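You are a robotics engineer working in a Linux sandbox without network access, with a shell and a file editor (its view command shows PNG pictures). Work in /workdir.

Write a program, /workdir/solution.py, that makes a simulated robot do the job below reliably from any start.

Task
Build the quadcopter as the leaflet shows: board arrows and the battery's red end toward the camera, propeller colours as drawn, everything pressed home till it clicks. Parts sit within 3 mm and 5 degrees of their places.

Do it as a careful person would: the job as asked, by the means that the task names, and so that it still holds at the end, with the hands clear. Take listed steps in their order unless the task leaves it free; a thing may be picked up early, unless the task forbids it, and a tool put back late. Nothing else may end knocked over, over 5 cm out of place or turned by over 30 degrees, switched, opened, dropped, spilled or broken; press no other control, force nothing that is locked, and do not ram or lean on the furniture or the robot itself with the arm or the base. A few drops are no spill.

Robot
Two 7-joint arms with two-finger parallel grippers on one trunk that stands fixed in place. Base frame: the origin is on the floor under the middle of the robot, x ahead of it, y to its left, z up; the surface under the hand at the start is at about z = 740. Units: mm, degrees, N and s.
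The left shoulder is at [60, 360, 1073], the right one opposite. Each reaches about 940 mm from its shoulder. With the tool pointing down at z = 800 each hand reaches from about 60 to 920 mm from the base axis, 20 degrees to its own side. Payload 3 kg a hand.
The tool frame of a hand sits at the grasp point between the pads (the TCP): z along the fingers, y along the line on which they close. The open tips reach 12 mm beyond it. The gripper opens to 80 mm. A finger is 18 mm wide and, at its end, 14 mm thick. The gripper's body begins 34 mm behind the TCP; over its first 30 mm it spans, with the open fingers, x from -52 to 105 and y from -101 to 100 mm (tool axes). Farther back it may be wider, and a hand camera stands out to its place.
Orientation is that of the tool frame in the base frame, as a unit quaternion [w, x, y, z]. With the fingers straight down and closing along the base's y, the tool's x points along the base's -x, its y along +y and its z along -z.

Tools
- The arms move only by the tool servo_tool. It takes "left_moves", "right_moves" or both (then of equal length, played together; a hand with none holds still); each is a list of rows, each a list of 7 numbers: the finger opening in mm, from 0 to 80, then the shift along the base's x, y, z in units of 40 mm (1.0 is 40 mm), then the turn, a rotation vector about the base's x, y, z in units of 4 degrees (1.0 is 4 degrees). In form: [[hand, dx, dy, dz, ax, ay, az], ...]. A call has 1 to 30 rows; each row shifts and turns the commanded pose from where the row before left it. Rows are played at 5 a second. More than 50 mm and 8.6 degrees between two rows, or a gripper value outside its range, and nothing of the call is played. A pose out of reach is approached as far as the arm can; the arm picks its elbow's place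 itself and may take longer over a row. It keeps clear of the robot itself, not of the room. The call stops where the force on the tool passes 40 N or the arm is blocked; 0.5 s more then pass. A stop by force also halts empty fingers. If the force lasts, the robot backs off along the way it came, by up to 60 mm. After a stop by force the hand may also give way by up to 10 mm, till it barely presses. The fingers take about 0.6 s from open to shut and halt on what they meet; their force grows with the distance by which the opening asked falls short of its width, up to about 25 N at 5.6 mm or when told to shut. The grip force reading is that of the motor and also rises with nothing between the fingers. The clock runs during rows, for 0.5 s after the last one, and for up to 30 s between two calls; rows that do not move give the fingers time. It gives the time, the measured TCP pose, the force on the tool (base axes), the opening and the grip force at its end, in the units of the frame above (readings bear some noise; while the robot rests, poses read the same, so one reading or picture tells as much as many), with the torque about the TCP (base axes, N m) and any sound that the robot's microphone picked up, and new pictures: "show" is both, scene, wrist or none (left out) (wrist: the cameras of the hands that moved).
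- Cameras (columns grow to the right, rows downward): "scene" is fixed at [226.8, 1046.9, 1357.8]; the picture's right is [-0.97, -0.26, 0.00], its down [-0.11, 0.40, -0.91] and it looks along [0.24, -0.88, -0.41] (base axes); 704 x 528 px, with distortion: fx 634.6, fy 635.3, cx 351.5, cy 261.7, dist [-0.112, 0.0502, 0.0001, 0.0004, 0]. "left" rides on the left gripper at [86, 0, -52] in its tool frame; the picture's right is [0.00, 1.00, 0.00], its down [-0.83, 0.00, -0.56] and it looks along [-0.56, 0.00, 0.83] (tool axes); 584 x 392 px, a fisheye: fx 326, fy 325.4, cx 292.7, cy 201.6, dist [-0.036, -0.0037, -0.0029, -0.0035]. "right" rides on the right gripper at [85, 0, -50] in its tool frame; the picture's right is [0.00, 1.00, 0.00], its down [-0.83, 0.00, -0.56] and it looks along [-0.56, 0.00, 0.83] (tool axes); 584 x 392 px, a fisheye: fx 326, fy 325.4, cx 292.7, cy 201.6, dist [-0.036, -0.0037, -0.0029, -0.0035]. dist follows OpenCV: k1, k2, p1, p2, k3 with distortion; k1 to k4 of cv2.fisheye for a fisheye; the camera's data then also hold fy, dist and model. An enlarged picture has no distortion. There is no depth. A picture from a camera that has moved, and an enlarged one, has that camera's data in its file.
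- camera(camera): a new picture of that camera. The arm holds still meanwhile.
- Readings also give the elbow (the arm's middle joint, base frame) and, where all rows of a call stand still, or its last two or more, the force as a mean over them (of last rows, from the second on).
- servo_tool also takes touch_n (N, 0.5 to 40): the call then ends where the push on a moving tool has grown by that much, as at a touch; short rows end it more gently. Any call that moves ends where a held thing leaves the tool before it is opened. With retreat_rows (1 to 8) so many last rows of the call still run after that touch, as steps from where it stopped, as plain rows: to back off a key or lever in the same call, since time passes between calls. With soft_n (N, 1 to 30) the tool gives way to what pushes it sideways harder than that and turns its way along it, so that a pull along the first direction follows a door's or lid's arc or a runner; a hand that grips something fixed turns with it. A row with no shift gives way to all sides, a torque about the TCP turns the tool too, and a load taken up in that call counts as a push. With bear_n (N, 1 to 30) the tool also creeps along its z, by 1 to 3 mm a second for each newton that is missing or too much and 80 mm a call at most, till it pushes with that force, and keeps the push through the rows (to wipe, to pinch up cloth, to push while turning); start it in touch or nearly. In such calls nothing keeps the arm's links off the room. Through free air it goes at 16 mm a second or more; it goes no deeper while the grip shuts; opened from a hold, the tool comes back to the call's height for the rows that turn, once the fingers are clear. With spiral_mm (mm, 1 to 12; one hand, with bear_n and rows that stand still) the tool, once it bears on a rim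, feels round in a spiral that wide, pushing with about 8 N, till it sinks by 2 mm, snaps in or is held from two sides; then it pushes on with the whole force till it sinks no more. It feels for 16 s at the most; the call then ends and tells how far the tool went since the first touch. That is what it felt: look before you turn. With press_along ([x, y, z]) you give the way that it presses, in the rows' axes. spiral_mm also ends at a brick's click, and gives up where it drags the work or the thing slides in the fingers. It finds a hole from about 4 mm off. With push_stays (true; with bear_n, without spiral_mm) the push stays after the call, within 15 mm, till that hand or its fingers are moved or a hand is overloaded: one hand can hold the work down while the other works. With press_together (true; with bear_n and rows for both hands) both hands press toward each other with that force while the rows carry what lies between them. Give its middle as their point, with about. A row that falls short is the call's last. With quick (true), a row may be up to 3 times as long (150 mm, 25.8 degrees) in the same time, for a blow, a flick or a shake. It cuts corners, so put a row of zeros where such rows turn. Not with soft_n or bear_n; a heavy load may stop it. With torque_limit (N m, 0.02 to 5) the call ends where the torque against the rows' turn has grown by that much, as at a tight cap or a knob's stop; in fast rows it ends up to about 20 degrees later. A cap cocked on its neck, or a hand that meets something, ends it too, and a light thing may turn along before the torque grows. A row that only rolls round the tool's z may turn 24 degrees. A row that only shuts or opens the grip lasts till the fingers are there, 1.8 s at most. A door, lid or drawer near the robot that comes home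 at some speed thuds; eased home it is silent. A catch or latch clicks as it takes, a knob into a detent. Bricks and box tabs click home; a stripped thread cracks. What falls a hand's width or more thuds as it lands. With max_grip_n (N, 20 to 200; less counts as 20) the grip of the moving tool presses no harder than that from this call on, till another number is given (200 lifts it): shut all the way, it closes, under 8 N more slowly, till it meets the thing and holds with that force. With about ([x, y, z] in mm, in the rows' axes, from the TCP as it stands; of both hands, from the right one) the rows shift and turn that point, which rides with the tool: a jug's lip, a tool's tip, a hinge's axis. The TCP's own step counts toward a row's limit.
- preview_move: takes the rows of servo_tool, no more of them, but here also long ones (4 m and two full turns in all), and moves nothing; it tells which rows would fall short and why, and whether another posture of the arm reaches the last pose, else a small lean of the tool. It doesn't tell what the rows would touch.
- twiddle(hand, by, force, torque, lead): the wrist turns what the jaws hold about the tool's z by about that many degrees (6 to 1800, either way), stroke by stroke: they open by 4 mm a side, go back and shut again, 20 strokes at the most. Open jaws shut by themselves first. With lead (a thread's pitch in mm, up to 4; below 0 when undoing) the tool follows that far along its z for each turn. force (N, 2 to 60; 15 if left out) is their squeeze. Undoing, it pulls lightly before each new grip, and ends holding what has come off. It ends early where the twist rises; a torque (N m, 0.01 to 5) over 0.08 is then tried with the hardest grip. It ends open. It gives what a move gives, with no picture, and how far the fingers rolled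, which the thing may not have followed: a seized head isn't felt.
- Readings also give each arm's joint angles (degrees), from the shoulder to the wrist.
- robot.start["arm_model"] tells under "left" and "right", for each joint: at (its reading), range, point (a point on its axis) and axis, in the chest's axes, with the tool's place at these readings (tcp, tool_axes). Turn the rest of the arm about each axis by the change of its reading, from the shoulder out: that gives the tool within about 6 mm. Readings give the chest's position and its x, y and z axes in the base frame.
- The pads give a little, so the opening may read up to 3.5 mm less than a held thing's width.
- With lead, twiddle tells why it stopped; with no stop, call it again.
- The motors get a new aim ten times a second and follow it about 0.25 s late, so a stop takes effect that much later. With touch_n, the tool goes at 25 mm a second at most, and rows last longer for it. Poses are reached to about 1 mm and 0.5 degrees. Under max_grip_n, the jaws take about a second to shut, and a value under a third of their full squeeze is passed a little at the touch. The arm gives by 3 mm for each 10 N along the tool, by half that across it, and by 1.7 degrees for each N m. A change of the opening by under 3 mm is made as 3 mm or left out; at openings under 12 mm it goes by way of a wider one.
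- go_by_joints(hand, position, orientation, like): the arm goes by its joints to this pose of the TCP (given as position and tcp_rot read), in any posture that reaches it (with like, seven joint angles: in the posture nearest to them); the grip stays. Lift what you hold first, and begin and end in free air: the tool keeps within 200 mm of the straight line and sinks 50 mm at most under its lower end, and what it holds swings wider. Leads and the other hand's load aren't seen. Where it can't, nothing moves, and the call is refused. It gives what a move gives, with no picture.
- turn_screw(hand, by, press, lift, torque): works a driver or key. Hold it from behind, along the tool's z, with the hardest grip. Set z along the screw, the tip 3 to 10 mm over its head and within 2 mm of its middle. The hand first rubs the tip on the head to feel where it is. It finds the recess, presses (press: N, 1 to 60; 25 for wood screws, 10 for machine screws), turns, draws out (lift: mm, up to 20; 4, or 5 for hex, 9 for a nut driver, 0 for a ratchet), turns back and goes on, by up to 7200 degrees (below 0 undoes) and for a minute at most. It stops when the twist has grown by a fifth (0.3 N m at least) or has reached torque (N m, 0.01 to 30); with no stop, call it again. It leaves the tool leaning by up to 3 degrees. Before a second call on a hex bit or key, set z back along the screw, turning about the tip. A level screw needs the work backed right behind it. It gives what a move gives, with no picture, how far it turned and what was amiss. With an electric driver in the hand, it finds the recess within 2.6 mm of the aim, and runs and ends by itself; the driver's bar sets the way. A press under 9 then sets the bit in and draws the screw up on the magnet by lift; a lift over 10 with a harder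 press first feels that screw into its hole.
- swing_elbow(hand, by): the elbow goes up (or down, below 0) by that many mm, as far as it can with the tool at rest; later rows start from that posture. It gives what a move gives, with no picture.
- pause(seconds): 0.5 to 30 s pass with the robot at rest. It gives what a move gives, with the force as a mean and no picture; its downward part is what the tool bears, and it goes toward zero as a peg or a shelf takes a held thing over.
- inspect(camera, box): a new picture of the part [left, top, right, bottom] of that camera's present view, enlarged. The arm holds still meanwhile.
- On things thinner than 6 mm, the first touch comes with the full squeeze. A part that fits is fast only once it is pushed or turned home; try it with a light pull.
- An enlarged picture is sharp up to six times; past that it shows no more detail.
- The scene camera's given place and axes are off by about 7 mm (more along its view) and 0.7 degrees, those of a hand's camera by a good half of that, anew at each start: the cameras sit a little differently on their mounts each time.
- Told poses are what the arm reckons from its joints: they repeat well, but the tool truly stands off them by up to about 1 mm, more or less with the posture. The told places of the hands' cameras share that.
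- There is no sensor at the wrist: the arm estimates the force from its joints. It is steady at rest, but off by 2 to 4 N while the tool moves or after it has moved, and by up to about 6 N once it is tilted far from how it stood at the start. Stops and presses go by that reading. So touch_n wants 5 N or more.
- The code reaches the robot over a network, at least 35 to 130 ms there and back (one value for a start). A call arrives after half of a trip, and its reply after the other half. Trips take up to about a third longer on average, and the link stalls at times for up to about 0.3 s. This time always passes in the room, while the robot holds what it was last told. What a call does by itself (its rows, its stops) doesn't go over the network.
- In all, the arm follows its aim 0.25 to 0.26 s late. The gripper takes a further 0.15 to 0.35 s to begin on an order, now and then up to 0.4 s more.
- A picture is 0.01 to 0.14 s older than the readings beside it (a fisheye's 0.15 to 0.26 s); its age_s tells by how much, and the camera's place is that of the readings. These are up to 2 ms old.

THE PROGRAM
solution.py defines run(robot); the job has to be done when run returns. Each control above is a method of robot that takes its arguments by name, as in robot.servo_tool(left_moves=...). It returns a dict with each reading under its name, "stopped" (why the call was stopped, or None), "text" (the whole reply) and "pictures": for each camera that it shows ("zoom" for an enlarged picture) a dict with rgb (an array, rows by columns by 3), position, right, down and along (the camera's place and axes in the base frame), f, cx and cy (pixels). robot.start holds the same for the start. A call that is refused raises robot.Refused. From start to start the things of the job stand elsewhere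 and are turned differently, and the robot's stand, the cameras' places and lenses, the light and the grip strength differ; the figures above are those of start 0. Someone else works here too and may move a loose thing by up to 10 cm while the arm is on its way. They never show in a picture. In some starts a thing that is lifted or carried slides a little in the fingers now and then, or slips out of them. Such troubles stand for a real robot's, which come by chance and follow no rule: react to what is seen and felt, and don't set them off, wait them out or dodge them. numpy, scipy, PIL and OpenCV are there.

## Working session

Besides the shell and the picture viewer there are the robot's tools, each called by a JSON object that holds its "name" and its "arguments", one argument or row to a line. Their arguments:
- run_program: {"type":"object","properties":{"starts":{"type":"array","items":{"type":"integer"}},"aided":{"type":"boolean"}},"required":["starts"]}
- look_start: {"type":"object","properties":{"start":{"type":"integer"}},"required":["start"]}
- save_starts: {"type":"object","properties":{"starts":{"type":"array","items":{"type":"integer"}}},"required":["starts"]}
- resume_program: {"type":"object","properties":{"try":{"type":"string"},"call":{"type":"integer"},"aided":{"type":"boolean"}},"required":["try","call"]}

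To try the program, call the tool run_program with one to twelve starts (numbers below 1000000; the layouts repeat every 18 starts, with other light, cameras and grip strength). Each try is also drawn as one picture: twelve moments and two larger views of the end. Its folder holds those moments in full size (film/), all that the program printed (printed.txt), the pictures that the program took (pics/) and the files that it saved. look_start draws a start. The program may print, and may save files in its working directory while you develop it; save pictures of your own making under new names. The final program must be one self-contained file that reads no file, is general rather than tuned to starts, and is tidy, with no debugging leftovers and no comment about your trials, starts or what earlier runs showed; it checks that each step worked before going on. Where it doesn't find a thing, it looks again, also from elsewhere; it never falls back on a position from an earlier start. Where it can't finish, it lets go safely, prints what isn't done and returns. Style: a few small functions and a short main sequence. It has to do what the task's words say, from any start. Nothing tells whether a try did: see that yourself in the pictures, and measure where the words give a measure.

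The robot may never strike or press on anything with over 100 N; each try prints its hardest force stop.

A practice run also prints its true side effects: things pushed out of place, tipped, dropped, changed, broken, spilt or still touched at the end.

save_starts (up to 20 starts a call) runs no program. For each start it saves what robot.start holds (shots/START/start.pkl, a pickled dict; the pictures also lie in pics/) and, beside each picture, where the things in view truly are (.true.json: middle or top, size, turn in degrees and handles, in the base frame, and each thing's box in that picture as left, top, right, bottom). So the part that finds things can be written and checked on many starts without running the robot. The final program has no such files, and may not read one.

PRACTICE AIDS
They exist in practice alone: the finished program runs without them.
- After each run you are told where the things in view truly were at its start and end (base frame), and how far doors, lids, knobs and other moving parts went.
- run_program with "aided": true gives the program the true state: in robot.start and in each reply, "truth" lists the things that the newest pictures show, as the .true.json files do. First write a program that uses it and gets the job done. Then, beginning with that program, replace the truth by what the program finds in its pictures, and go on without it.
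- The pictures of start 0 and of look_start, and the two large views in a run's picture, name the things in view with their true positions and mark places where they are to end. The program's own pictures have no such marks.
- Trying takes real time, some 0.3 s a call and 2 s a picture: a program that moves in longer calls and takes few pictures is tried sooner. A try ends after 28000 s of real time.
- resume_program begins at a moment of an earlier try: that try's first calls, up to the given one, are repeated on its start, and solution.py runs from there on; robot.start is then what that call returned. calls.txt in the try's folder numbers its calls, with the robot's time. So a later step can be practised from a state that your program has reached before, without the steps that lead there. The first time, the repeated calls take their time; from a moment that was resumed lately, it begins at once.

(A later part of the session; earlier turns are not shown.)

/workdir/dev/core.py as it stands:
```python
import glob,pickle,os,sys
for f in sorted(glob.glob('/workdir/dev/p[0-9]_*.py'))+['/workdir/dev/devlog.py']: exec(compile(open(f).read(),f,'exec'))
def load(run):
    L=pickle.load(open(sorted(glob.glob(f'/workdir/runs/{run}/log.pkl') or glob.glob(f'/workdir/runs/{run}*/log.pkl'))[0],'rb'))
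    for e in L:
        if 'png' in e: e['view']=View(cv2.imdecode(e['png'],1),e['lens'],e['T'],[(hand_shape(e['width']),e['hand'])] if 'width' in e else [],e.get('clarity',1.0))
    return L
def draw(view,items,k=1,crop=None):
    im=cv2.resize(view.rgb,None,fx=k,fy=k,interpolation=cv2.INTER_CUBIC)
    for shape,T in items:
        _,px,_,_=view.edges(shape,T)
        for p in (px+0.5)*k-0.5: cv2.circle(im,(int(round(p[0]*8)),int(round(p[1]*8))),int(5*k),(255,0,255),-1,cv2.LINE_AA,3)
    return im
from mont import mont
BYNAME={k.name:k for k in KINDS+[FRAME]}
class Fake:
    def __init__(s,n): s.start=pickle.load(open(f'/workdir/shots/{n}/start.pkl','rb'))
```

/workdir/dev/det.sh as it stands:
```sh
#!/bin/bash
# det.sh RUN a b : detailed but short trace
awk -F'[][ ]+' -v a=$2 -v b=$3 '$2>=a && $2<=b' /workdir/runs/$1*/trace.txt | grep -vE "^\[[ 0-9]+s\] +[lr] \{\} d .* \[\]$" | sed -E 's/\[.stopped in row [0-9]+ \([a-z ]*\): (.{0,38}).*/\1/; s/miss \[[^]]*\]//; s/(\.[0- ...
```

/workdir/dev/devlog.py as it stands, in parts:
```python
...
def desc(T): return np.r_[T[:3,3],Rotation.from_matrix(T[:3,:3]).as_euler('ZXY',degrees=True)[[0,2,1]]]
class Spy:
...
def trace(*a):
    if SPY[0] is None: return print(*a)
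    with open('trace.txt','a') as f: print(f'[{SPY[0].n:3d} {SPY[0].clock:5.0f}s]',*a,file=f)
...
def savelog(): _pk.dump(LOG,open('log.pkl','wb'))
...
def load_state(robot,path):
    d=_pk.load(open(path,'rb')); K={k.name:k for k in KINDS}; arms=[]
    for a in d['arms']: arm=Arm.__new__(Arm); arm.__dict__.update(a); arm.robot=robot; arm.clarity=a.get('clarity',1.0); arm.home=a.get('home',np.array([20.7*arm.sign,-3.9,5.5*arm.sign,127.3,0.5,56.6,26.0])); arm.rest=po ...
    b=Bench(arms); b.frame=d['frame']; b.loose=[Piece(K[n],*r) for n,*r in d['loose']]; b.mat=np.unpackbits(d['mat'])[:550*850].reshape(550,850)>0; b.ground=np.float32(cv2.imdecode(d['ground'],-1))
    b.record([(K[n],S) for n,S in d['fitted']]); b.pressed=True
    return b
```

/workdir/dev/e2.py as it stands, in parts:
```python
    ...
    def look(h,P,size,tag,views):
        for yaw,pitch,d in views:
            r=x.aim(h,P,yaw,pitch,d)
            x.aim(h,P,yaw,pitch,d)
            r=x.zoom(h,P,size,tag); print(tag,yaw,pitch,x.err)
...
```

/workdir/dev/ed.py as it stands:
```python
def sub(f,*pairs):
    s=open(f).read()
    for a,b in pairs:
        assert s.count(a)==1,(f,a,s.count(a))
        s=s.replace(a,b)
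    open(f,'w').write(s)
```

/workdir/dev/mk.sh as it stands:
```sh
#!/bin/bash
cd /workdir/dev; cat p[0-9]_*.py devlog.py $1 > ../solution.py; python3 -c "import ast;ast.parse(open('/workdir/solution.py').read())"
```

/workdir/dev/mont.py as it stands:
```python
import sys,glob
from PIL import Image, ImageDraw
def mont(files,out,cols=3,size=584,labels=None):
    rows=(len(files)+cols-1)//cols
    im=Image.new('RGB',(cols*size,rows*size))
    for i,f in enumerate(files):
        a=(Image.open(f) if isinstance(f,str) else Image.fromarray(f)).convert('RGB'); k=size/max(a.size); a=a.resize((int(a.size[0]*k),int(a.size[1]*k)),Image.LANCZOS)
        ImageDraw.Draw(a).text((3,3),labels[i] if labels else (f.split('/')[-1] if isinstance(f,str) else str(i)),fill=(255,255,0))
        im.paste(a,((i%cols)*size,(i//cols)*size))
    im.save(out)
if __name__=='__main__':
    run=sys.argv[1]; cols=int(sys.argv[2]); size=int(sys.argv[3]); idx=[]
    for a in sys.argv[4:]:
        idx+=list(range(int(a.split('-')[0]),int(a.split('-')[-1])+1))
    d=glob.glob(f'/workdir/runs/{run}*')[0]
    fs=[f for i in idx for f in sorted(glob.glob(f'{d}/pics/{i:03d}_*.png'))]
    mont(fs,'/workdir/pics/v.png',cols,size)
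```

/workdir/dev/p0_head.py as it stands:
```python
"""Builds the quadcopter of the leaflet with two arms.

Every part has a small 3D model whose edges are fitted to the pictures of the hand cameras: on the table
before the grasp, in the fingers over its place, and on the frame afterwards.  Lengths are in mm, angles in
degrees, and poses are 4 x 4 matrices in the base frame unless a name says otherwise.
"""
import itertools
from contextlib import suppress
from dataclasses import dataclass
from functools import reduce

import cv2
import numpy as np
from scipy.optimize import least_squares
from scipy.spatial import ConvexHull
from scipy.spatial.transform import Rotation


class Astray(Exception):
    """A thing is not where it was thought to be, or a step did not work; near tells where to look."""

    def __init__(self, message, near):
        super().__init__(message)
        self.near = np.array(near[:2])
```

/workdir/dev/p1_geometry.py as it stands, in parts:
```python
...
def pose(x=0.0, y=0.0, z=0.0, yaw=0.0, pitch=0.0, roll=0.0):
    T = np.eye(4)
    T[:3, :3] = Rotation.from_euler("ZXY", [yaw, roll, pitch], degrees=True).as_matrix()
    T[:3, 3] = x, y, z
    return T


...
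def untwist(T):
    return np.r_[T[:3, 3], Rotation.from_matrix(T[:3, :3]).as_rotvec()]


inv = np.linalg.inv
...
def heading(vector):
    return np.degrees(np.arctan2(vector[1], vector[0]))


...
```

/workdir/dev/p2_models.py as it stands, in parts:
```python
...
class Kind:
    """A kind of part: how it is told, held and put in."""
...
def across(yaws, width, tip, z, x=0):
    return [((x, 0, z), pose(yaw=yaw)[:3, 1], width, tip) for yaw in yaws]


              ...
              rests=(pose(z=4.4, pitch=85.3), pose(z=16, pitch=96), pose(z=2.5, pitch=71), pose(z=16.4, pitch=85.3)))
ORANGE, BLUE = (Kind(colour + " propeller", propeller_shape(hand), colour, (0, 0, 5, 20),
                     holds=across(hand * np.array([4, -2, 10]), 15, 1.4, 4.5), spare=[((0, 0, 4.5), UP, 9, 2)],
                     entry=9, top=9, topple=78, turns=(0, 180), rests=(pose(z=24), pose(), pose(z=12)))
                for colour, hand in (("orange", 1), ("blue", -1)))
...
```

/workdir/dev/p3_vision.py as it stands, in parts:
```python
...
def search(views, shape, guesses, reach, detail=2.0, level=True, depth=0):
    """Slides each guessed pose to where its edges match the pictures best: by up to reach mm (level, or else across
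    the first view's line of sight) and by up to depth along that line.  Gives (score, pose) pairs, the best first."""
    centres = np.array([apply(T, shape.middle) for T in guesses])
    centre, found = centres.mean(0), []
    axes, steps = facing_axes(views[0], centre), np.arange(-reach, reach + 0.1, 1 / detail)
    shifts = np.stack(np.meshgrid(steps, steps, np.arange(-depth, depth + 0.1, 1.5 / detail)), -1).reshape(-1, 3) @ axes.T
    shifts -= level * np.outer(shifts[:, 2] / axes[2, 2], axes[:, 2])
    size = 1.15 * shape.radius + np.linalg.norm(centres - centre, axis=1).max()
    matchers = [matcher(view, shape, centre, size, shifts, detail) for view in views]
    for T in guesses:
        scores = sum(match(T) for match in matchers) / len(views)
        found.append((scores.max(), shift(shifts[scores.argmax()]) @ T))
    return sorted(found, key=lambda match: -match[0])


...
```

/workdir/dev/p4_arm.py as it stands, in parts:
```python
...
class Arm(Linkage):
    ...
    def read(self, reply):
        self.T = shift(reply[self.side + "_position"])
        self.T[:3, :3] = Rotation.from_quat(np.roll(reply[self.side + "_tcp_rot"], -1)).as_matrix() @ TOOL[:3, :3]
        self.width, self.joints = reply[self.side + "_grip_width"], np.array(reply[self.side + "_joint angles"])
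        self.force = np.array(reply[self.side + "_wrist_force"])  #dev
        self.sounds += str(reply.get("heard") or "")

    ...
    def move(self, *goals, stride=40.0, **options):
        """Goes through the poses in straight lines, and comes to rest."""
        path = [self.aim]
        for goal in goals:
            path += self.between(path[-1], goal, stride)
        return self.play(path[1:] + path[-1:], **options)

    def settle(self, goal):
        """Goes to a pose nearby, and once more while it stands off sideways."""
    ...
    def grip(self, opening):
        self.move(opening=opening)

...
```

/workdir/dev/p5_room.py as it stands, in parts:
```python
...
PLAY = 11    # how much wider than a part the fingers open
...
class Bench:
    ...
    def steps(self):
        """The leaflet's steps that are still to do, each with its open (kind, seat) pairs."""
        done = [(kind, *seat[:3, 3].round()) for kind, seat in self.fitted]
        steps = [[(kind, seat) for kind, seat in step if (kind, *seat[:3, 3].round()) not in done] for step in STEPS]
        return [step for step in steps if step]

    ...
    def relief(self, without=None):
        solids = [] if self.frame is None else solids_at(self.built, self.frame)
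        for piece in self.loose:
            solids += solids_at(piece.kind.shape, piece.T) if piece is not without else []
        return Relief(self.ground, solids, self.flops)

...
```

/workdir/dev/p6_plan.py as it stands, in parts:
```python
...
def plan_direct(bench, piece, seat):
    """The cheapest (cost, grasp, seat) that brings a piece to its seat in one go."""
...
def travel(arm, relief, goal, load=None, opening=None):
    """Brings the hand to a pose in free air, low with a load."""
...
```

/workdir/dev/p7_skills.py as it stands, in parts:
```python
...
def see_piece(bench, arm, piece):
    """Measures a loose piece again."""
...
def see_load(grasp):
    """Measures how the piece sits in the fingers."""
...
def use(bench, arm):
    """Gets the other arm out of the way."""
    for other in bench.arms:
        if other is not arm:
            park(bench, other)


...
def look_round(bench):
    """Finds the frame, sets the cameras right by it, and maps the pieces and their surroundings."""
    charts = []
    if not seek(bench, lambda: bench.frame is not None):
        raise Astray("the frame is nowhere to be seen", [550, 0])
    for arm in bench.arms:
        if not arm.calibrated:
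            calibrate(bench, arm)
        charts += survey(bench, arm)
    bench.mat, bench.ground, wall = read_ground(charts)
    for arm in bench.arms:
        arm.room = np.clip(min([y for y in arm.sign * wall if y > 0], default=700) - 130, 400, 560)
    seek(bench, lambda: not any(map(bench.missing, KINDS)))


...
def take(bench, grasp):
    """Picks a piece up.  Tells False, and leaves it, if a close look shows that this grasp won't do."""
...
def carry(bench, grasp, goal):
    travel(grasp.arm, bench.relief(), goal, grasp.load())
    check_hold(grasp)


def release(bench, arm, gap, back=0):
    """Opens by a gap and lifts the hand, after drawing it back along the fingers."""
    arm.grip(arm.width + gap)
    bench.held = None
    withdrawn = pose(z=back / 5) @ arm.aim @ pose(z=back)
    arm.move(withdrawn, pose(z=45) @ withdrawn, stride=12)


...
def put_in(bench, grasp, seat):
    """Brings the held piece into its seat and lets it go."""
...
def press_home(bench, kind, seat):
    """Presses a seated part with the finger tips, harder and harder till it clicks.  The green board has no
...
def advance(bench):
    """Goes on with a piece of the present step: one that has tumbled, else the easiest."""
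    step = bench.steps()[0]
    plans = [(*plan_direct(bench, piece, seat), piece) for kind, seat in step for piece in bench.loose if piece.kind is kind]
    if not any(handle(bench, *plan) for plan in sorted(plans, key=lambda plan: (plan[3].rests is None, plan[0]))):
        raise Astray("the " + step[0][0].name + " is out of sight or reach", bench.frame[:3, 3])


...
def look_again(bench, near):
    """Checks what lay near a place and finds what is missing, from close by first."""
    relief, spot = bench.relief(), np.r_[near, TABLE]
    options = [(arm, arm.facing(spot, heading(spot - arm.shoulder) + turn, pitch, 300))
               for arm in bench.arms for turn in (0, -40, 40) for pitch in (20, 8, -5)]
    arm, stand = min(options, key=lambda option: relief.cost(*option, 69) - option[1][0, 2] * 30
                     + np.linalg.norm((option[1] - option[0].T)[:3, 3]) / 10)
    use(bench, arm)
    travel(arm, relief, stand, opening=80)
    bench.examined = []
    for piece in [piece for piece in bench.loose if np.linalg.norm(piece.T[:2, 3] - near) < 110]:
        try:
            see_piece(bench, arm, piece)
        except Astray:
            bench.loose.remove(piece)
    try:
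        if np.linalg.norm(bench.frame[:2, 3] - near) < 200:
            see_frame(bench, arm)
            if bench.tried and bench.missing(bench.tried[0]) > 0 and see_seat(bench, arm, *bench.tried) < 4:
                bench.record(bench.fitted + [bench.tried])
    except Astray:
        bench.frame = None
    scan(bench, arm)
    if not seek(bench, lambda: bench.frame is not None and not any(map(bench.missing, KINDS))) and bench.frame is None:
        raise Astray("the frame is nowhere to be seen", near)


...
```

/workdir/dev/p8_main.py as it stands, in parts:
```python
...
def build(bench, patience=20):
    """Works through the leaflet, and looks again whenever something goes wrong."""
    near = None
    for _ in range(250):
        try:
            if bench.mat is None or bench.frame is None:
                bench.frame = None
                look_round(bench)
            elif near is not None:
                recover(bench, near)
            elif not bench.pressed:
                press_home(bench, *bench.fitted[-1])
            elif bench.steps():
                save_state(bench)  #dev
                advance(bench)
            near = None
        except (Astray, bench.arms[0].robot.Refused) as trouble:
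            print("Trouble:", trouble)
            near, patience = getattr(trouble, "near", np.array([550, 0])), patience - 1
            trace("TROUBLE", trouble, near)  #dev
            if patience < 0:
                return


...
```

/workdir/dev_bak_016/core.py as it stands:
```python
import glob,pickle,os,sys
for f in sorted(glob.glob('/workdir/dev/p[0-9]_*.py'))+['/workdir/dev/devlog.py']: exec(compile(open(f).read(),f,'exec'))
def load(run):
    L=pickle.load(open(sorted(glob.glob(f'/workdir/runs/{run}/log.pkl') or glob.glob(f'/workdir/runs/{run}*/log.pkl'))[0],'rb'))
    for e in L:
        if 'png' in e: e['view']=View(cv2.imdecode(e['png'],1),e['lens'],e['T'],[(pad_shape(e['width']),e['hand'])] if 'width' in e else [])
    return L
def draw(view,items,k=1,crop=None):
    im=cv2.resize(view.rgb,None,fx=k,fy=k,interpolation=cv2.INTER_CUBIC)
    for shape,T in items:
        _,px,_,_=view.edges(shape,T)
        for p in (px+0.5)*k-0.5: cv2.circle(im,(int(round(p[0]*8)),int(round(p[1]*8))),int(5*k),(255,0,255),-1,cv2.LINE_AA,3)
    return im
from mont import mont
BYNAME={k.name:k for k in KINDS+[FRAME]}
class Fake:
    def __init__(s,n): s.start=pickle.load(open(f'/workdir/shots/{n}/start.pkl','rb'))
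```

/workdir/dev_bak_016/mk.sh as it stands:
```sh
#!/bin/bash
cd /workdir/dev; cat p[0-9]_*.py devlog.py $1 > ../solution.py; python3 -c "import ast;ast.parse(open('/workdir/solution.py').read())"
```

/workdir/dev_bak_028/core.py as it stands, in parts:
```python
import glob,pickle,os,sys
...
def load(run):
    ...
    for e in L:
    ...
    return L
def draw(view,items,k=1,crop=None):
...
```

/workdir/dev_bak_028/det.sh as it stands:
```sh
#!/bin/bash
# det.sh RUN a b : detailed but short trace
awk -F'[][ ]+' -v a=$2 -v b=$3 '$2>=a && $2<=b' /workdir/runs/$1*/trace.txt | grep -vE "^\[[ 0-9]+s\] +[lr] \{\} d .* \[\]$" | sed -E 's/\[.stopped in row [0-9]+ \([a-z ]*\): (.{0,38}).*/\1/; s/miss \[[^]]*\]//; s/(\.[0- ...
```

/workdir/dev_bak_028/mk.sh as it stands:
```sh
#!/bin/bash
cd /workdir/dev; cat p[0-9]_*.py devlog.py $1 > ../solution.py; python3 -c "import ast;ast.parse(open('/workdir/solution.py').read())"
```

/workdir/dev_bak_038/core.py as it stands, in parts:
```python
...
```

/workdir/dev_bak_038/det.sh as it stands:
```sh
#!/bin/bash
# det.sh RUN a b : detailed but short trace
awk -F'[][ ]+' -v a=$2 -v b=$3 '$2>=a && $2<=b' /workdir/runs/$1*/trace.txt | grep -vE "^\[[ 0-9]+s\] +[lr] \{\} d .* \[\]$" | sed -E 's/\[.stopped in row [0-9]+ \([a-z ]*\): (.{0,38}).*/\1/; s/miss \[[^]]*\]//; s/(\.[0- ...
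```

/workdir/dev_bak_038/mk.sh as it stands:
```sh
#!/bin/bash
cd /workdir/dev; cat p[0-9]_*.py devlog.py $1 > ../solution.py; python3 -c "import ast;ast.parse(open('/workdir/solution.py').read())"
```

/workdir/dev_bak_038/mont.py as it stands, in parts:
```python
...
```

View /workdir/pics/v.png

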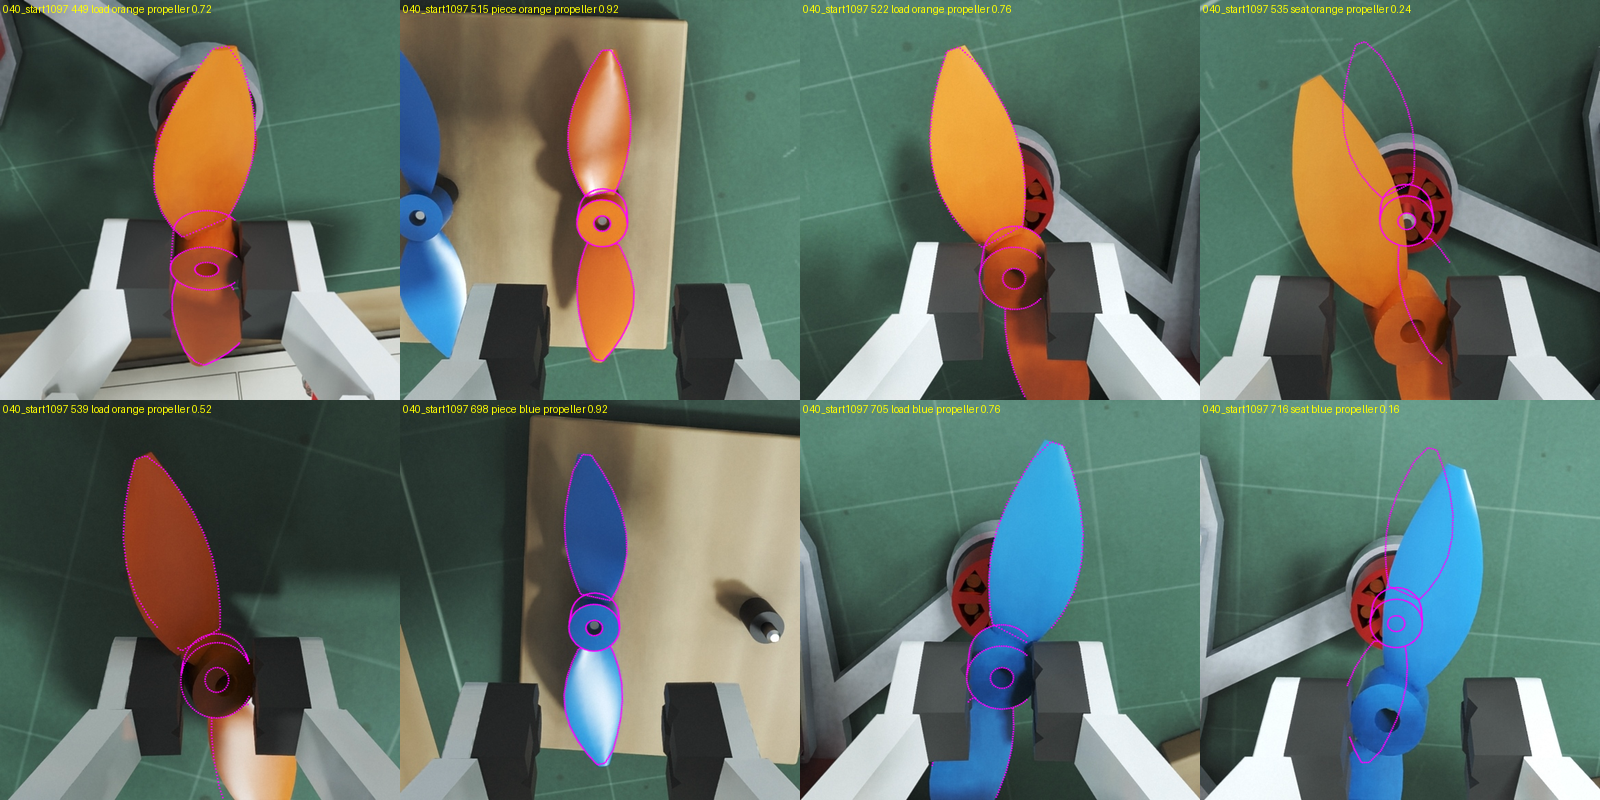

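```bash
cd /workdir/dev; cat > t10.py <<'E'
from core import *
import collections
rows=[]
for r in sorted(glob.glob('/workdir/runs/0[1-4]*/log.pkl')):
    try: L=pickle.load(open(r,'rb'))
    except Exception: continue
    first=None; piece=None
    for e in L:
        t=e.get('tag','')
        if t.startswith('piece') and 'prop' in t: piece=e; first=None
        if t.startswith('load') and 'prop' in t and 'hand' in e and first is None and piece is not None: first=e
        if t.startswith('seat') and 'prop' in t and first is not None and e['n']-first['n']<25:
            hand=1 if 'orange' in t else -1
            Y=lambda G:hand*((heading(G[:3,1])+180)%180-90)
            G0=inv(first['start'])@first['hand']; G=inv(first['fit'])@first['hand']
            o=inv(first['hand'])@first['start']
            rows.append((r.split('/')[-2],e['n'],Y(G0),Y(G),desc(G0)[4],inv(G)[0,3]-inv(G0)[0,3],inv(G)[1,3]-inv(G0)[1,3],inv(G)[2,3]-inv(G0)[2,3],first['width'],e['support'],hand)); first=piece=None
pickle.dump(rows,open('/tmp/rows.pkl','wb'))
g=collections.defaultdict(list)
for r in rows: g[(int(round(r[4]/10.5)),int(round(r[2]/3)))].append(r)
for k in sorted(g): print('tilt',round(np.mean([r[4] for r in g[k]])),'yaw',round(np.mean([r[2] for r in g[k]])),':',' '.join(f"{r[3]-r[2]:.0f}"+('!' if r[9]<0.6 else '') for r in g[k]))
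for r in rows:
    if abs(r[3]-r[2])>5 or r[9]<0.6: print(r[0],r[1],np.round(r[2:],1))
E
python3 t10.py
```

```text
tilt -21 yaw -9 : 0
tilt -21 yaw -2 : -0
tilt -12 yaw -9 : 0 -0 -0 -0 0 -3 0 -0 -0 -0 3 9 -0 2
tilt -12 yaw 0 : -0 -0
tilt -12 yaw 4 : 0 0
tilt -12 yaw 9 : 0
tilt 0 yaw -9 : -0 0 -0 -0 -0 -0 1! -0 -0 -0 -0 -0 0 -1 -2 1 -2 -0 0 -2 -0 0 -0 -0 -0 -0
tilt 0 yaw -2 : -0 0 -0 -0 -0 -0 -0 -0 0 -0 0 -0 -0 -0
tilt 0 yaw 0 : 0 -0 -0 0 0 0 -0 0
tilt 0 yaw 4 : -0 0 0 1 0
tilt 0 yaw 9 : 0 0 0 -0 0 0 -0 1 -0 0 1 1 0 1 0 -4 0 0 0 0 0 -1 0 0 -0 1 0 0 0 -1
tilt 12 yaw -9 : -0 -0 -2 2 1 -0 -0 -0 2 2 -0 -0 2 0 2 0 -0 1 2 -0 1 -0 -0 0 -0 0 -0 -0 0 0 0 -0 -2 0 1 0 -0 -4! 2 3 2 -1 1
tilt 12 yaw -2 : 0 -0
tilt 12 yaw 0 : 0
tilt 12 yaw 9 : 0 1
tilt 21 yaw -2 : -0 -0 0 0 0 -0 0 -0 -16! -14!
tilt 21 yaw 0 : 0
tilt 40 yaw 9 : 0 8
024_start24 474 [-9.  -8.2  0.1 -1.5 -1.1  0.2 13.9  0.2 -1. ]
038_start1017 531 [ -8.8 -13.   12.   -1.   -1.   -0.3  13.7   0.4   1. ]
038_start1018 551 [ -8.9  -0.1 -12.1  -0.5  -1.3   0.4  13.9   0.8  -1. ]
040_start1080 542 [10.1 18.3 40.  -0.5 -0.6  0.7 13.1  0.9 -1. ]
040_start1097 535 [ -2.1 -17.8  21.1  -0.1   1.6   0.3  13.3   0.2   1. ]
040_start1097 716 [ -2.1 -16.5  21.1  -0.7   1.1  -0.2  13.3   0.2  -1. ]
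```

```bash
cd /workdir/dev; cat > e13.py <<'E'


def peek(tag,grasp):
    arm=grasp.arm; G=grasp.G
    with suppress(Astray): see_load(grasp)
    hand=1 if grasp.piece.kind is ORANGE else -1
    print(tag,'yaw',round(hand*((heading(grasp.G[:3,1])+180)%180-90),1),desc(inv(grasp.G)),'w',arm.width,'F',arm.force)
def run(robot):
    robot=Spy(robot); robot.n=512; b=load_state(robot,'/workdir/runs/040_start1097/state_512.pkl')
    try:
        for kind in (ORANGE,BLUE):
            seat=[s for k,s in b.steps()[0] if k is kind][0]; piece=[p for p in b.loose if p.kind is kind][0]
            cost,grasp,seat=plan_direct(b,piece,seat); arm=grasp.arm
            use(b,arm); travel(arm,b.relief(),pose(z=45)@piece.T@grasp.G,opening=grasp.width+PLAY)
            see_piece(b,arm,piece); goal=piece.T@grasp.G
            arm.settle(pose(z=28)@goal); arm.move(pose(z=7)@goal,stride=4,touch_n=9); arm.move(goal,stride=1.8,touch_n=9)
            grasp.G=inv(piece.T)@arm.T; peek('open',grasp)
            arm.grip(0); peek('shut',grasp); peek('shut',grasp)
            arm.move(pose(z=18)@arm.aim,stride=6); peek('lifted',grasp)
            if kind is ORANGE:
                arm.move(pose(z=-17)@arm.aim,stride=2,touch_n=6); release(b,arm,9)
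    finally: savelog()
E
./mk.sh e13.py
```

```text
(no output)
```

{"name": "resume_program", "arguments": {
  "try": "040_start1097",
  "call": 512
}}

```text
start 1097: the program ran to its end; ended at 888 s after 28 calls; force stops 0; side effects: quad prop2 is still touched; picture: runs/041_start1097/film.png
truly, at the start (base frame, mm): quadcopter frame middle [605.0, 47.0, 760.0], turned -11.0 degrees; green motor board middle [543.0, -225.0, 745.0], turned -152.0 degrees; purple flight board middle [504.0, -319.0, 745.0], turned -141.0 degrees; black camera middle [438.0, -128.0, 751.0], turned 40.0 degrees; yellow flight battery middle [782.0, 6.0, 750.0], turned 46.0 degrees; red canopy middle [513.0, -467.0, 755.0], turned -42.0 degrees; white aerial middle [552.0, 224.0, 747.0], turned 92.0 degrees; quadcopter motor middle [704.0, -110.0, 754.0], turned 134.0 degrees; quadcopter motor middle [445.0, 197.0, 754.0], turned 135.0 degrees; quadcopter motor middle [570.0, -161.0, 754.0], turned -159.0 degrees; quadcopter motor middle [483.0, 297.0, 754.0], turned 127.0 degrees; orange propeller middle [712.0, -240.0, 768.0], turned -100.0 degrees; orange propeller middle [650.0, 260.0, 768.0], turned -80.0 degrees; blue propeller middle [765.0, -253.0, 768.0], turned -101.0 degrees; blue propeller middle [703.0, 274.0, 768.0], turned -77.0 degrees; blue receiver box middle [599.0, 421.0, 748.0], turned 8.0 degrees
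truly, at the end (base frame, mm): quadcopter frame middle [602.0, 48.0, 760.0], turned -11.0 degrees; green motor board middle [636.0, 41.0, 761.0], turned -11.0 degrees; purple flight board middle [636.0, 41.0, 771.0], turned -11.0 degrees; black camera middle [686.0, 32.0, 767.0], turned -11.0 degrees; yellow flight battery middle [567.0, 54.0, 767.0], turned -11.0 degrees; red canopy middle [636.0, 41.0, 772.0], turned 168.0 degrees; white aerial middle [517.0, 64.0, 793.0], turned 73.0 degrees; quadcopter motor middle [548.0, 141.0, 771.0], turned 166.0 degrees; quadcopter motor middle [695.0, 113.0, 771.0], turned 150.0 degrees; quadcopter motor middle [665.0, -48.0, 771.0], turned -150.0 degrees; quadcopter motor middle [517.0, -20.0, 771.0], turned 102.0 degrees; orange propeller middle [711.0, -240.0, 768.0], turned -100.0 degrees; orange propeller middle [695.0, 113.0, 781.0], turned -11.0 degrees; blue propeller middle [764.0, -253.0, 786.0], turned -100.0 degrees; blue propeller middle [665.0, -48.0, 781.0], turned -10.0 degrees; short peg board middle [737.0, -246.0, 755.0], turned -104.0 degrees
open yaw -1.9 [  3.81   0.62 -15.45   2.18 -21.02   0.25] w 26.4 F [0.  1.9 1.8]
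shut yaw -2.0 [  3.97   1.19 -15.34   2.47 -21.35   0.79] w 13.7 F [0.1 2.  1.6]
shut yaw -2.0 [  3.98   1.19 -15.35   2.49 -21.38   0.86] w 13.7 F [0.1 2.  1.6]
lifted yaw -2.0 [  4.05   1.13 -15.38   2.12 -21.48  -0.1 ] w 13.7 F [-0.2  2.8 -1.2]
open yaw -2.0 [  4.17   0.22 -15.59  -2.03 -21.13   0.22] w 25.7 F [-1.1  1.   1.5]
shut yaw -0.6 [  4.23   0.94 -15.71  -1.13 -21.59  -1.22] w 13.7 F [-1.   1.   1.4]
shut yaw -0.6 [  4.28   0.92 -15.73  -1.2  -21.72  -1.41] w 13.7 F [-1.   1.   1.4]
lifted yaw -0.6 [  4.52   0.99 -15.83  -0.98 -22.09  -0.89] w 13.7 F [-0.5  2.3 -2.4]
```

```bash
cd /workdir/dev; python3 - <<'E'
s=open('e13.py').read()
s=s[:s.index('def run')]+'''def run(robot):
    robot=Spy(robot); robot.n=512; b=load_state(robot,'/workdir/runs/040_start1097/state_512.pkl')
    try:
        kind=ORANGE
        seat=[s for k,s in b.steps()[0] if k is kind][0]; piece=[p for p in b.loose if p.kind is kind][0]
        cost,grasp,seat=plan_direct(b,piece,seat); arm=grasp.arm
        take(b,grasp); peek('took',grasp)
        play=arm.play
        def slow(path,*a,**k):
            for i in range(0,len(path),3):
                play(path[i:i+3],*a,**k); print(desc(arm.T).round(),end=' '); peek('',grasp)
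            return True
        arm.play=slow
        carry(b,grasp,pose(z=kind.entry+20)@b.frame@seat@grasp.G)
    finally: savelog()
'''
open('e13.py','w').write(s)
E
./mk.sh e13.py
```

```text
(no output)
```

{"name": "resume_program", "arguments": {
  "try": "040_start1097",
  "call": 512
}}

```text
start 1097: the program ran to its end; ended at 880 s after 23 calls; force stops 0; side effects: quad prop0 is still touched; picture: runs/042_start1097/film.png
truly, at the start (base frame, mm): quadcopter frame middle [605.0, 47.0, 760.0], turned -11.0 degrees; green motor board middle [543.0, -225.0, 745.0], turned -152.0 degrees; purple flight board middle [504.0, -319.0, 745.0], turned -141.0 degrees; black camera middle [438.0, -128.0, 751.0], turned 40.0 degrees; yellow flight battery middle [782.0, 6.0, 750.0], turned 46.0 degrees; red canopy middle [513.0, -467.0, 755.0], turned -42.0 degrees; white aerial middle [552.0, 224.0, 747.0], turned 92.0 degrees; quadcopter motor middle [704.0, -110.0, 754.0], turned 134.0 degrees; quadcopter motor middle [445.0, 197.0, 754.0], turned 135.0 degrees; quadcopter motor middle [570.0, -161.0, 754.0], turned -159.0 degrees; quadcopter motor middle [483.0, 297.0, 754.0], turned 127.0 degrees; orange propeller middle [712.0, -240.0, 768.0], turned -100.0 degrees; orange propeller middle [650.0, 260.0, 768.0], turned -80.0 degrees; blue propeller middle [765.0, -253.0, 768.0], turned -101.0 degrees; blue propeller middle [703.0, 274.0, 768.0], turned -77.0 degrees; blue receiver box middle [599.0, 421.0, 748.0], turned 8.0 degrees
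truly, at the end (base frame, mm): quadcopter frame middle [602.0, 48.0, 760.0], turned -11.0 degrees; purple flight board middle [636.0, 41.0, 771.0], turned -11.0 degrees; black camera middle [686.0, 32.0, 767.0], turned -11.0 degrees; yellow flight battery middle [567.0, 54.0, 767.0], turned -11.0 degrees; red canopy middle [636.0, 41.0, 772.0], turned 168.0 degrees; white aerial middle [517.0, 64.0, 793.0], turned 73.0 degrees; quadcopter motor middle [548.0, 141.0, 771.0], turned 166.0 degrees; quadcopter motor middle [695.0, 113.0, 771.0], turned 150.0 degrees; quadcopter motor middle [665.0, -48.0, 771.0], turned -150.0 degrees; quadcopter motor middle [517.0, -20.0, 771.0], turned 102.0 degrees; orange propeller middle [516.0, -19.0, 810.0], turned -175.0 degrees; orange propeller middle [695.0, 113.0, 781.0], turned -11.0 degrees; blue propeller middle [765.0, -253.0, 768.0], turned -101.0 degrees; blue propeller middle [665.0, -48.0, 781.0], turned -10.0 degrees; short peg board middle [738.0, -246.0, 755.0], turned -104.0 degrees; long peg board middle [703.0, 274.0, 755.0], turned -75.0 degrees
truly, parts that move: brown mailer right inner wall turns from 90 (shut) to 0 (open) degrees: -0 at the start, -0 to -0 on the way, -0 at the end
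took yaw -1.8 [  4.76   1.11 -15.33   1.86 -21.39  -0.32] w 13.7 F [ 0.   1.8 -1.1]
[ 688. -212.  802.   66.   21.   -0.]  yaw -1.9 [  4.56   1.15 -15.21   2.03 -21.46   0.03] w 13.7 F [ 1.5 -0.3  0. ]
[ 652. -172.  806.   50.   21.   -0.]  yaw -1.9 [  4.54   1.16 -15.2    2.19 -21.27   0.44] w 13.7 F [ 0.5  0.4 -0.6]
[ 617. -132.  811.   33.   21.   -0.]  yaw -18.2 [  4.45   0.93 -15.15  17.03 -19.81  -6.46] w 13.3 F [1.6 2.1 0.9]
[581. -92. 816.  17.  21.  -0.]  yaw -18.0 [  4.41   0.93 -15.13  16.88 -19.75  -6.48] w 13.1 F [ 1.1  0.7 -0.8]
[547. -53. 820.   1.  22.  -0.]  yaw -18.0 [  4.38   0.94 -15.1   16.89 -19.83  -6.42] w 13.1 F [ 2.   0.3 -1.3]
[517. -19. 822. -13.  21.   0.]  yaw -18.0 [  4.36   0.96 -15.09  16.84 -19.75  -6.47] w 13.1 F [-0.3  0.9 -0.4]
[517. -19. 822. -13.  22.  -0.]  yaw -18.0 [  4.36   0.94 -15.08  16.86 -19.79  -6.37] w 13.1 F [ 0.5  2.2 -0.3]
```

```bash
cd /workdir/dev; cat > t10.py <<'E'
from core import *
import collections
for r in sorted(glob.glob('/workdir/runs/0[2-4]*/log.pkl')):
    try: L=pickle.load(open(r,'rb'))
    except Exception: continue
    fresh=False; out=[]; n=0
    for e in L:
        t=e.get('tag','')
        if t.startswith('piece'): fresh=True
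        if t.startswith('load') and fresh and 'hand' in e:
            fresh=False; n+=1
            a=inv(e['hand'])@e['start']; b=inv(e['hand'])@e['fit']
            rot=np.degrees(untwist(b@inv(a))[3:]); d=(b-a)[:3,3]
            if t[5:] in('motor','aerial'): rot=np.degrees(np.cross(a[:3,2],b[:3,2]))
            if np.linalg.norm(rot)>4 or np.linalg.norm(d)>3.2: out.append(f"{t[5:11]} {e['support']:.1f} d{d.round().astype(int)} r{rot.round().astype(int)}")
    if n>12 and n<22: print(r.split('/')[-2],n,'; '.join(out).replace('  ',' ')[:260])
E
python3 t10.py
```

```text
020_start10 16 blue p 0.4 d[ 4 -1 -2] r[ 0 -1 0]
020_start12 16 green 0.5 d[-1 -4 -4] r[-3 17 1]
020_start3 14 canopy 1.0 d[ -1  1 -12] r[1 0 0]
024_start22 14 green 0.8 d[-1 -4 0] r[-1 0 -3]
024_start23 14 
024_start24 15 
027_start11 14 
027_start13 16 
027_start15 16 
027_start17 14 
027_start34 14 
028_start20 15 purple 0.8 d[ 1 1 -5] r[0 0 0]
028_start36 14 
028_start40 14 
028_start42 15 
028_start45 15 camera 0.7 d[-2 2 -2] r[ 0 11 0]
032_start52 14 canopy 0.5 d[ 7 -1 -6] r[ -1 -17 -1]; blue p 0.8 d[ 0 -1 0] r[ 1 0 -4]; blue p 0.6 d[ 4 -1 -2] r[ 0 -2 3]
036_start37 18 
038_start1009 15 purple 0.8 d[ 1 0 -4] r[0 0 0]; aerial 0.9 d[-3 4 0] r[ 2 2 -4]
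038_start1011 14 
038_start1013 15 
038_start1016 16 purple 0.5 d[ 0 2 -3] r[ 1 11 -2]; camera 0.9 d[ 1 -1 -5] r[ 0 -2 0]; motor 0.9 d[ 0 -1 -9] r[-2 -1 0]
038_start1017 16 orange 0.8 d[-1 -1 0] r[-1 3 4]; orange 0.8 d[ 2 -3 -3] r[-13 14 -18]
038_start1018 15 blue p 0.7 d[ 0 -1 0] r[1 0 9]
038_start1020 16 
038_start1022 16 
038_start1024 14 
040_start1080 14 blue p 0.7 d[-1 -1 1] r[-8 -1 4]
040_start1081 16 
040_start1082 15 aerial 0.8 d[-2 0 -4] r[ 0 -2 0]
040_start1084 15 
040_start1086 16 
040_start1091 14 
040_start1093 15 
040_start1095 16 
040_start1097 17 aerial 0.7 d[-1 1 -3] r[0 0 0]; orange 0.8 d[0 2 0] r[-5 -1 15]; blue p 0.8 d[-1 1 0] r[ 5 -1 -14]
```

```bash
cd /workdir/dev; python3 - <<'E'
import re,glob,collections
for f in sorted(glob.glob('/workdir/runs/0[2-4]*/trace.txt')):
    c=collections.Counter()
    for l in open(f):
        m=re.search(r"TROUBLE (.*?) \[",l)
        if m: c[m[1]]+=1
        if ' result ' in l:
            if sum(c.values())>2: print(f.split('/')[-2],l.split('result')[1].strip()[:20],dict(c))
            c.clear()
E
grep -E "TROUBLE|==|frame" /workdir/runs/040_start1097/trace.txt | awk -F'[][ ]+' '$2>=106 && $2<=135' | sed -E 's/  +/ /g' | cut -c1-120
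```

```text
024_start22 green board clicked  {'the green board has moved': 1, 'something is in the way of the fingers': 2}
025_start3 camera clicked True  {'test drop': 2, 'the green board is out of reach': 6, 'the purple board does not go in': 5, 'the hand was stopped on its way': 1}
025_start3 battery clicked Fals {'the battery has moved': 1, 'test drop': 1, 'the hand was stopped on its way': 1}
027_start11 camera clicked True  {'the camera has moved': 1, 'the hand does not get there': 3}
028_start45 green board clicked  {'the frame did not hold still': 5}
030_start45 orange propeller cli {'the hand does not get there': 1, 'the orange propeller is not in the fingers': 2}
[108 177s] frame 0.83 [ 0.02 0.13 0.14 -0.01 0.02 0. ]
[116 197s] frame 0.84 [-2.43 -1.24 -0.31 0.4 0.02 -0.03]
[116 197s] TROUBLE the frame has moved [606.71 46.44]
[125 213s] frame 0.85 [-0.02 0.96 0.09 0.1 0. -0.09]
[132 224s] == purple board 15 left [591.94 -59.76 753.95 -96.61 0. 0.07] [636.35 41.46 779.13 -11.39 0.17 -0.02]
```

```bash
cd /workdir/dev; ./det.sh 040_start1097 100 150 | grep -v swing | cut -c1-120
```

```text
[100] took 37.1 38.0
[102] load purple board 0.7 [0.2 -0.8 -0.2 -0.3 -0.3 -0.1]
[103] frame 0.8 [-0.1 -0.1 -0.2 0.0 0.0 0.0]
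[107] load purple board 0.7 [0.0 0. -0. 0.0 0.0 -0.0]
[108] frame 0.8 [0.0 0.1 0.1 -0.0 0.0 0. ]
[112] r {'touch_n': 6} d [0.6 1. 14.8] F [-1.2 -0.7 0.7] w 37.1 the force on the tool changed by as mu
[113] r {'bear_n': 8} d [0.8 1.2 14.8] F [-1.6 -0.4 7.9] w 37.1
[114] r {'bear_n': 7, 'spiral_mm': 3} d [0.5 -2.9 0.6] F [-2.7 1.1 1.8] w 37.1 ['the right tool went since the first tou
[115] r {'bear_n': 6} d [1.4 -1. 0.6] F [-1.1 -2.9 7. ] w 37.1
[116] frame 0.8 [-2.4 -1.2 -0.3 0.4 0.0 -0.0]
[116] TROUBLE the frame has moved [606.7 46.4]
[119] load purple board 0.8 [0.1 0.0 0.2 0.0 -0.5 0.1]
[120] r {'touch_n': 6} d [-45.7 -100.9 -26.1] F [-1.2 1.6 1.5] w 37.1 the force on the tool changed by as mu
[124] piece motor 0.9 [2.0 -0.2 -0.2 10.0 -0.1 0.0]
[125] frame 0.8 [-0.0 0.9 0.0 0.1 0. -0.0]
[126] seat purple board 0.3 [0.3 -0.3 3.9 1.0 -0.0 1.7]
[128] spot purple board 0.9 [592.1 -59.7 739.9 -96.6 -0.0 0.0]
[132] odd purple board 0.9 [591.9 -59.7 740.4 -96.6 -0.1 0.0]
[132] odd purple board 0.9 [591.9 -59.7 740.4 -96.6 -0.1 0.0]
[132] odd purple board 0.9 [591.9 -59.7 740.4 -96.6 -0.1 0.0]
[132] == purple board 15 left [591.9 -59.7 753.9 -96.6 0. 0.0] [636.3 41.4 779.1 -11.3 0.1 -0.0]
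[135] piece purple board 0.9 [-0.3 -0.8 -1.1 -0.0 0.1 -0.0]
[142] took 37.1 38.0
[144] load purple board 0.8 [0.8 1.4 0.5 -0.3 -0.0 -0.0]
[145] frame 0.7 [-1.5 0.1 0.2 -0.0 -0.1 0.0]
[147] load purple board 0.8 [0.0 -0.0 -0.0 0.0 -0.0 0. ]
[148] frame 0.7 [-0.0 0.0 0.1 0. -0.0 0.0]
[150] l {'touch_n': 6} d [0.6 -0.3 1.1] F [-1.8 -0.2 -0.9] w 37.1 the force on the tool changed by as mu
```

```bash
cd /workdir/dev; python3 - <<'E'
from ed import sub
sub('p0_head.py',('''    """A thing is not where it was thought to be, or a step did not work; near tells where to look."""

    def __init__(self, message, near):
        super().__init__(message)
        self.near = np.array(near[:2])
''','''    """A thing is not where it was thought to be, or a step did not work.  near tells where to look, and weight
    how much patience it uses up."""

    def __init__(self, message, near, weight=1):
        super().__init__(message)
        self.near, self.weight = np.array(near[:2]), weight
'''))
sub('p3_vision.py',("""    shifts -= level * np.outer(shifts[:, 2] / axes[2, 2], axes[:, 2])
""","""    if level and axes[2, 2] < -0.5:
        shifts -= np.outer(shifts[:, 2] / axes[2, 2], axes[:, 2])
"""),('''by up to reach mm (level, or else across
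    the first view's line of sight) and by up to depth along that line.''','''by up to reach mm (level if seen from
    above, or else across the first view's line of sight) and by up to depth along that line.'''),
("  Gives (score, pose) pairs, the best first.\"\"\"\n    centres","\n    Gives (score, pose) pairs, the best first.\"\"\"\n    centres"))
sub('p2_models.py',("holds=across(hand * np.array([4, -2, 10]), 15, 1.4, 4.5)","holds=across([6 * hand, 11 * hand], 15, 2, 4.5)"),
("ORANGE, BLUE = (Kind(","# A propeller is held a little turned, so that the raised edges of its blades stay clear of the pads.\nORANGE, BLUE = (Kind("))
sub('p7_skills.py',('''" is out of sight or reach", bench.frame[:3, 3])''','''" is out of sight or reach", bench.frame[:3, 3], 6)'''),
('''"the frame is nowhere to be seen", [550, 0])''','''"the frame is nowhere to be seen", [550, 0], 6)'''),
('''"the frame is nowhere to be seen", near)''','''"the frame is nowhere to be seen", near, 6)'''))
sub('p8_main.py',("""        except (Astray, bench.arms[0].robot.Refused) as trouble:
            print("Trouble:", trouble)
            near, patience = getattr(trouble, "near", np.array([550, 0])), patience - 1
""","""        except Exception as error:      # a refused call or a failed fit is met in the same way
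            trouble = error if isinstance(error, Astray) else Astray(repr(error), [550, 0], 3)
            if trouble is not error: import traceback; traceback.print_exc()  #dev
            print("Trouble:", trouble)
            near, patience = trouble.near, patience - trouble.weight
"""))
E
python3 - <<'E'
s=open('/workdir/dev/e13.py').read()
s=s[:s.index('def run')]+'''def run(robot):
    robot=Spy(robot); robot.n=512; b=load_state(robot,'/workdir/runs/040_start1097/state_512.pkl')
    try:
        for kind in (ORANGE,BLUE):
            seat=[s for k,s in b.steps()[0] if k is kind][0]; piece=[p for p in b.loose if p.kind is kind][0]
            cost,grasp,seat=plan_direct(b,piece,seat); arm=grasp.arm; print(cost,arm.side,desc(grasp.G))
            take(b,grasp); peek('took',grasp)
            put_in(b,grasp,seat); print('final',desc(grasp.G)); press_home(b,*b.fitted[-1])
    finally: savelog()
'''
open('/workdir/dev/e13.py','w').write(s)
E
./mk.sh e13.py
```

```text
(no output)
```

{"name": "resume_program", "arguments": {
  "try": "040_start1097",
  "call": 512
}}

```text
start 1097: the program ran to its end; ended at 959 s after 72 calls; force stops 0; side effects: none; picture: runs/043_start1097/film.png
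truly, at the start (base frame, mm): quadcopter frame middle [605.0, 47.0, 760.0], turned -11.0 degrees; green motor board middle [543.0, -225.0, 745.0], turned -152.0 degrees; purple flight board middle [504.0, -319.0, 745.0], turned -141.0 degrees; black camera middle [438.0, -128.0, 751.0], turned 40.0 degrees; yellow flight battery middle [782.0, 6.0, 750.0], turned 46.0 degrees; red canopy middle [513.0, -467.0, 755.0], turned -42.0 degrees; white aerial middle [552.0, 224.0, 747.0], turned 92.0 degrees; quadcopter motor middle [704.0, -110.0, 754.0], turned 134.0 degrees; quadcopter motor middle [445.0, 197.0, 754.0], turned 135.0 degrees; quadcopter motor middle [570.0, -161.0, 754.0], turned -159.0 degrees; quadcopter motor middle [483.0, 297.0, 754.0], turned 127.0 degrees; orange propeller middle [712.0, -240.0, 768.0], turned -100.0 degrees; orange propeller middle [650.0, 260.0, 768.0], turned -80.0 degrees; blue propeller middle [765.0, -253.0, 768.0], turned -101.0 degrees; blue propeller middle [703.0, 274.0, 768.0], turned -77.0 degrees; blue receiver box middle [599.0, 421.0, 748.0], turned 8.0 degrees
truly, at the end (base frame, mm): quadcopter frame middle [602.0, 49.0, 760.0], turned -11.0 degrees; purple flight board middle [636.0, 42.0, 771.0], turned -11.0 degrees; black camera middle [686.0, 32.0, 767.0], turned -12.0 degrees; yellow flight battery middle [568.0, 55.0, 767.0], turned -11.0 degrees; red canopy middle [636.0, 42.0, 772.0], turned 168.0 degrees; white aerial middle [517.0, 65.0, 793.0], turned 72.0 degrees; quadcopter motor middle [549.0, 143.0, 771.0], turned 165.0 degrees; quadcopter motor middle [696.0, 114.0, 771.0], turned 150.0 degrees; quadcopter motor middle [664.0, -47.0, 771.0], turned -150.0 degrees; quadcopter motor middle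 [517.0, -18.0, 771.0], turned 101.0 degrees; orange propeller middle [517.0, -18.0, 781.0], turned -111.0 degrees; orange propeller middle [696.0, 114.0, 781.0], turned -11.0 degrees; blue propeller middle [549.0, 143.0, 781.0], turned -71.0 degrees; blue propeller middle [664.0, -47.0, 781.0], turned -11.0 degrees; long peg board middle [703.0, 274.0, 755.0], turned -75.0 degrees; blue receiver box middle [599.0, 421.0, 748.0], turned 8.0 degrees
truly, parts that move: brown mailer right inner wall turns from 90 (shut) to 0 (open) degrees: -0 at the start, -0 to -0 on the way, -0 at the end
43.448751577548954 right [-0.01 -0.   13.99 11.   -0.08  0.  ]
took yaw 11.4 [ -0.77   1.13 -14.68 -11.39   0.1    0.47] w 13.5 F [-0.9  1.7  0.4]
final [ 1.45 -0.73 14.39 11.53 -0.12 -0.47]
42.84212903615557 right [ -0.01   0.    14.   -11.    -0.03   0.  ]
took yaw 10.3 [ -0.34   0.79 -14.38  10.31   0.3   -3.11] w 13.7 F [-1.4  2.  -1. ]
final [  0.3   -1.63  14.21 -10.46   0.3    3.02]
```

```bash
cd /workdir; ls pics | head -50; ls start0/pics; python3 -c "
import json
d=json.load(open('shots/32/pics/000_scene.true.json'))
print(d.keys())
for t in d['things']:
    if 'prop' in t['name'] or 'leaf' in t['name']: print(t)
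print({k:v for k,v in d.items() if k!='things'})
" | cut -c1-600
```

```text
leaf.png
m0.png
m1.png
m2.png
v.png
v1.png
v2.png
000_left.json
000_left.png
000_right.json
000_right.png
000_scene.json
000_scene.png
dict_keys(['time_s', 'things'])
{'name': 'orange propeller', 'centre': [709.0, -317.0, 768.0], 'size': [102.0, 19.0, 9.0], 'yaw': -94.0, 'tilt': 0, 'foot_top_z': [764.0, 773.0], 'box': [380, 232, 400, 247]}
{'name': 'orange propeller', 'centre': [724.0, 236.0, 768.0], 'size': [102.0, 19.0, 9.0], 'yaw': -109.0, 'tilt': 0, 'foot_top_z': [764.0, 773.0], 'box': [262, 335, 300, 352]}
{'name': 'blue propeller', 'centre': [764.0, -324.0, 768.0], 'size': [102.0, 19.0, 9.0], 'yaw': -95.0, 'tilt': 0, 'foot_top_z': [764.0, 773.0]}
{'name': 'blue propeller', 'centre': [777.0, 223.0, 768.0], 'size': [102.0, 19.0, 9.0], 'yaw': -106.0, 'tilt': 0, 'foot_top_z': [764.0, 773.0], 'box': [251, 323, 282, 343]}
{'time_s': 0.0}
```

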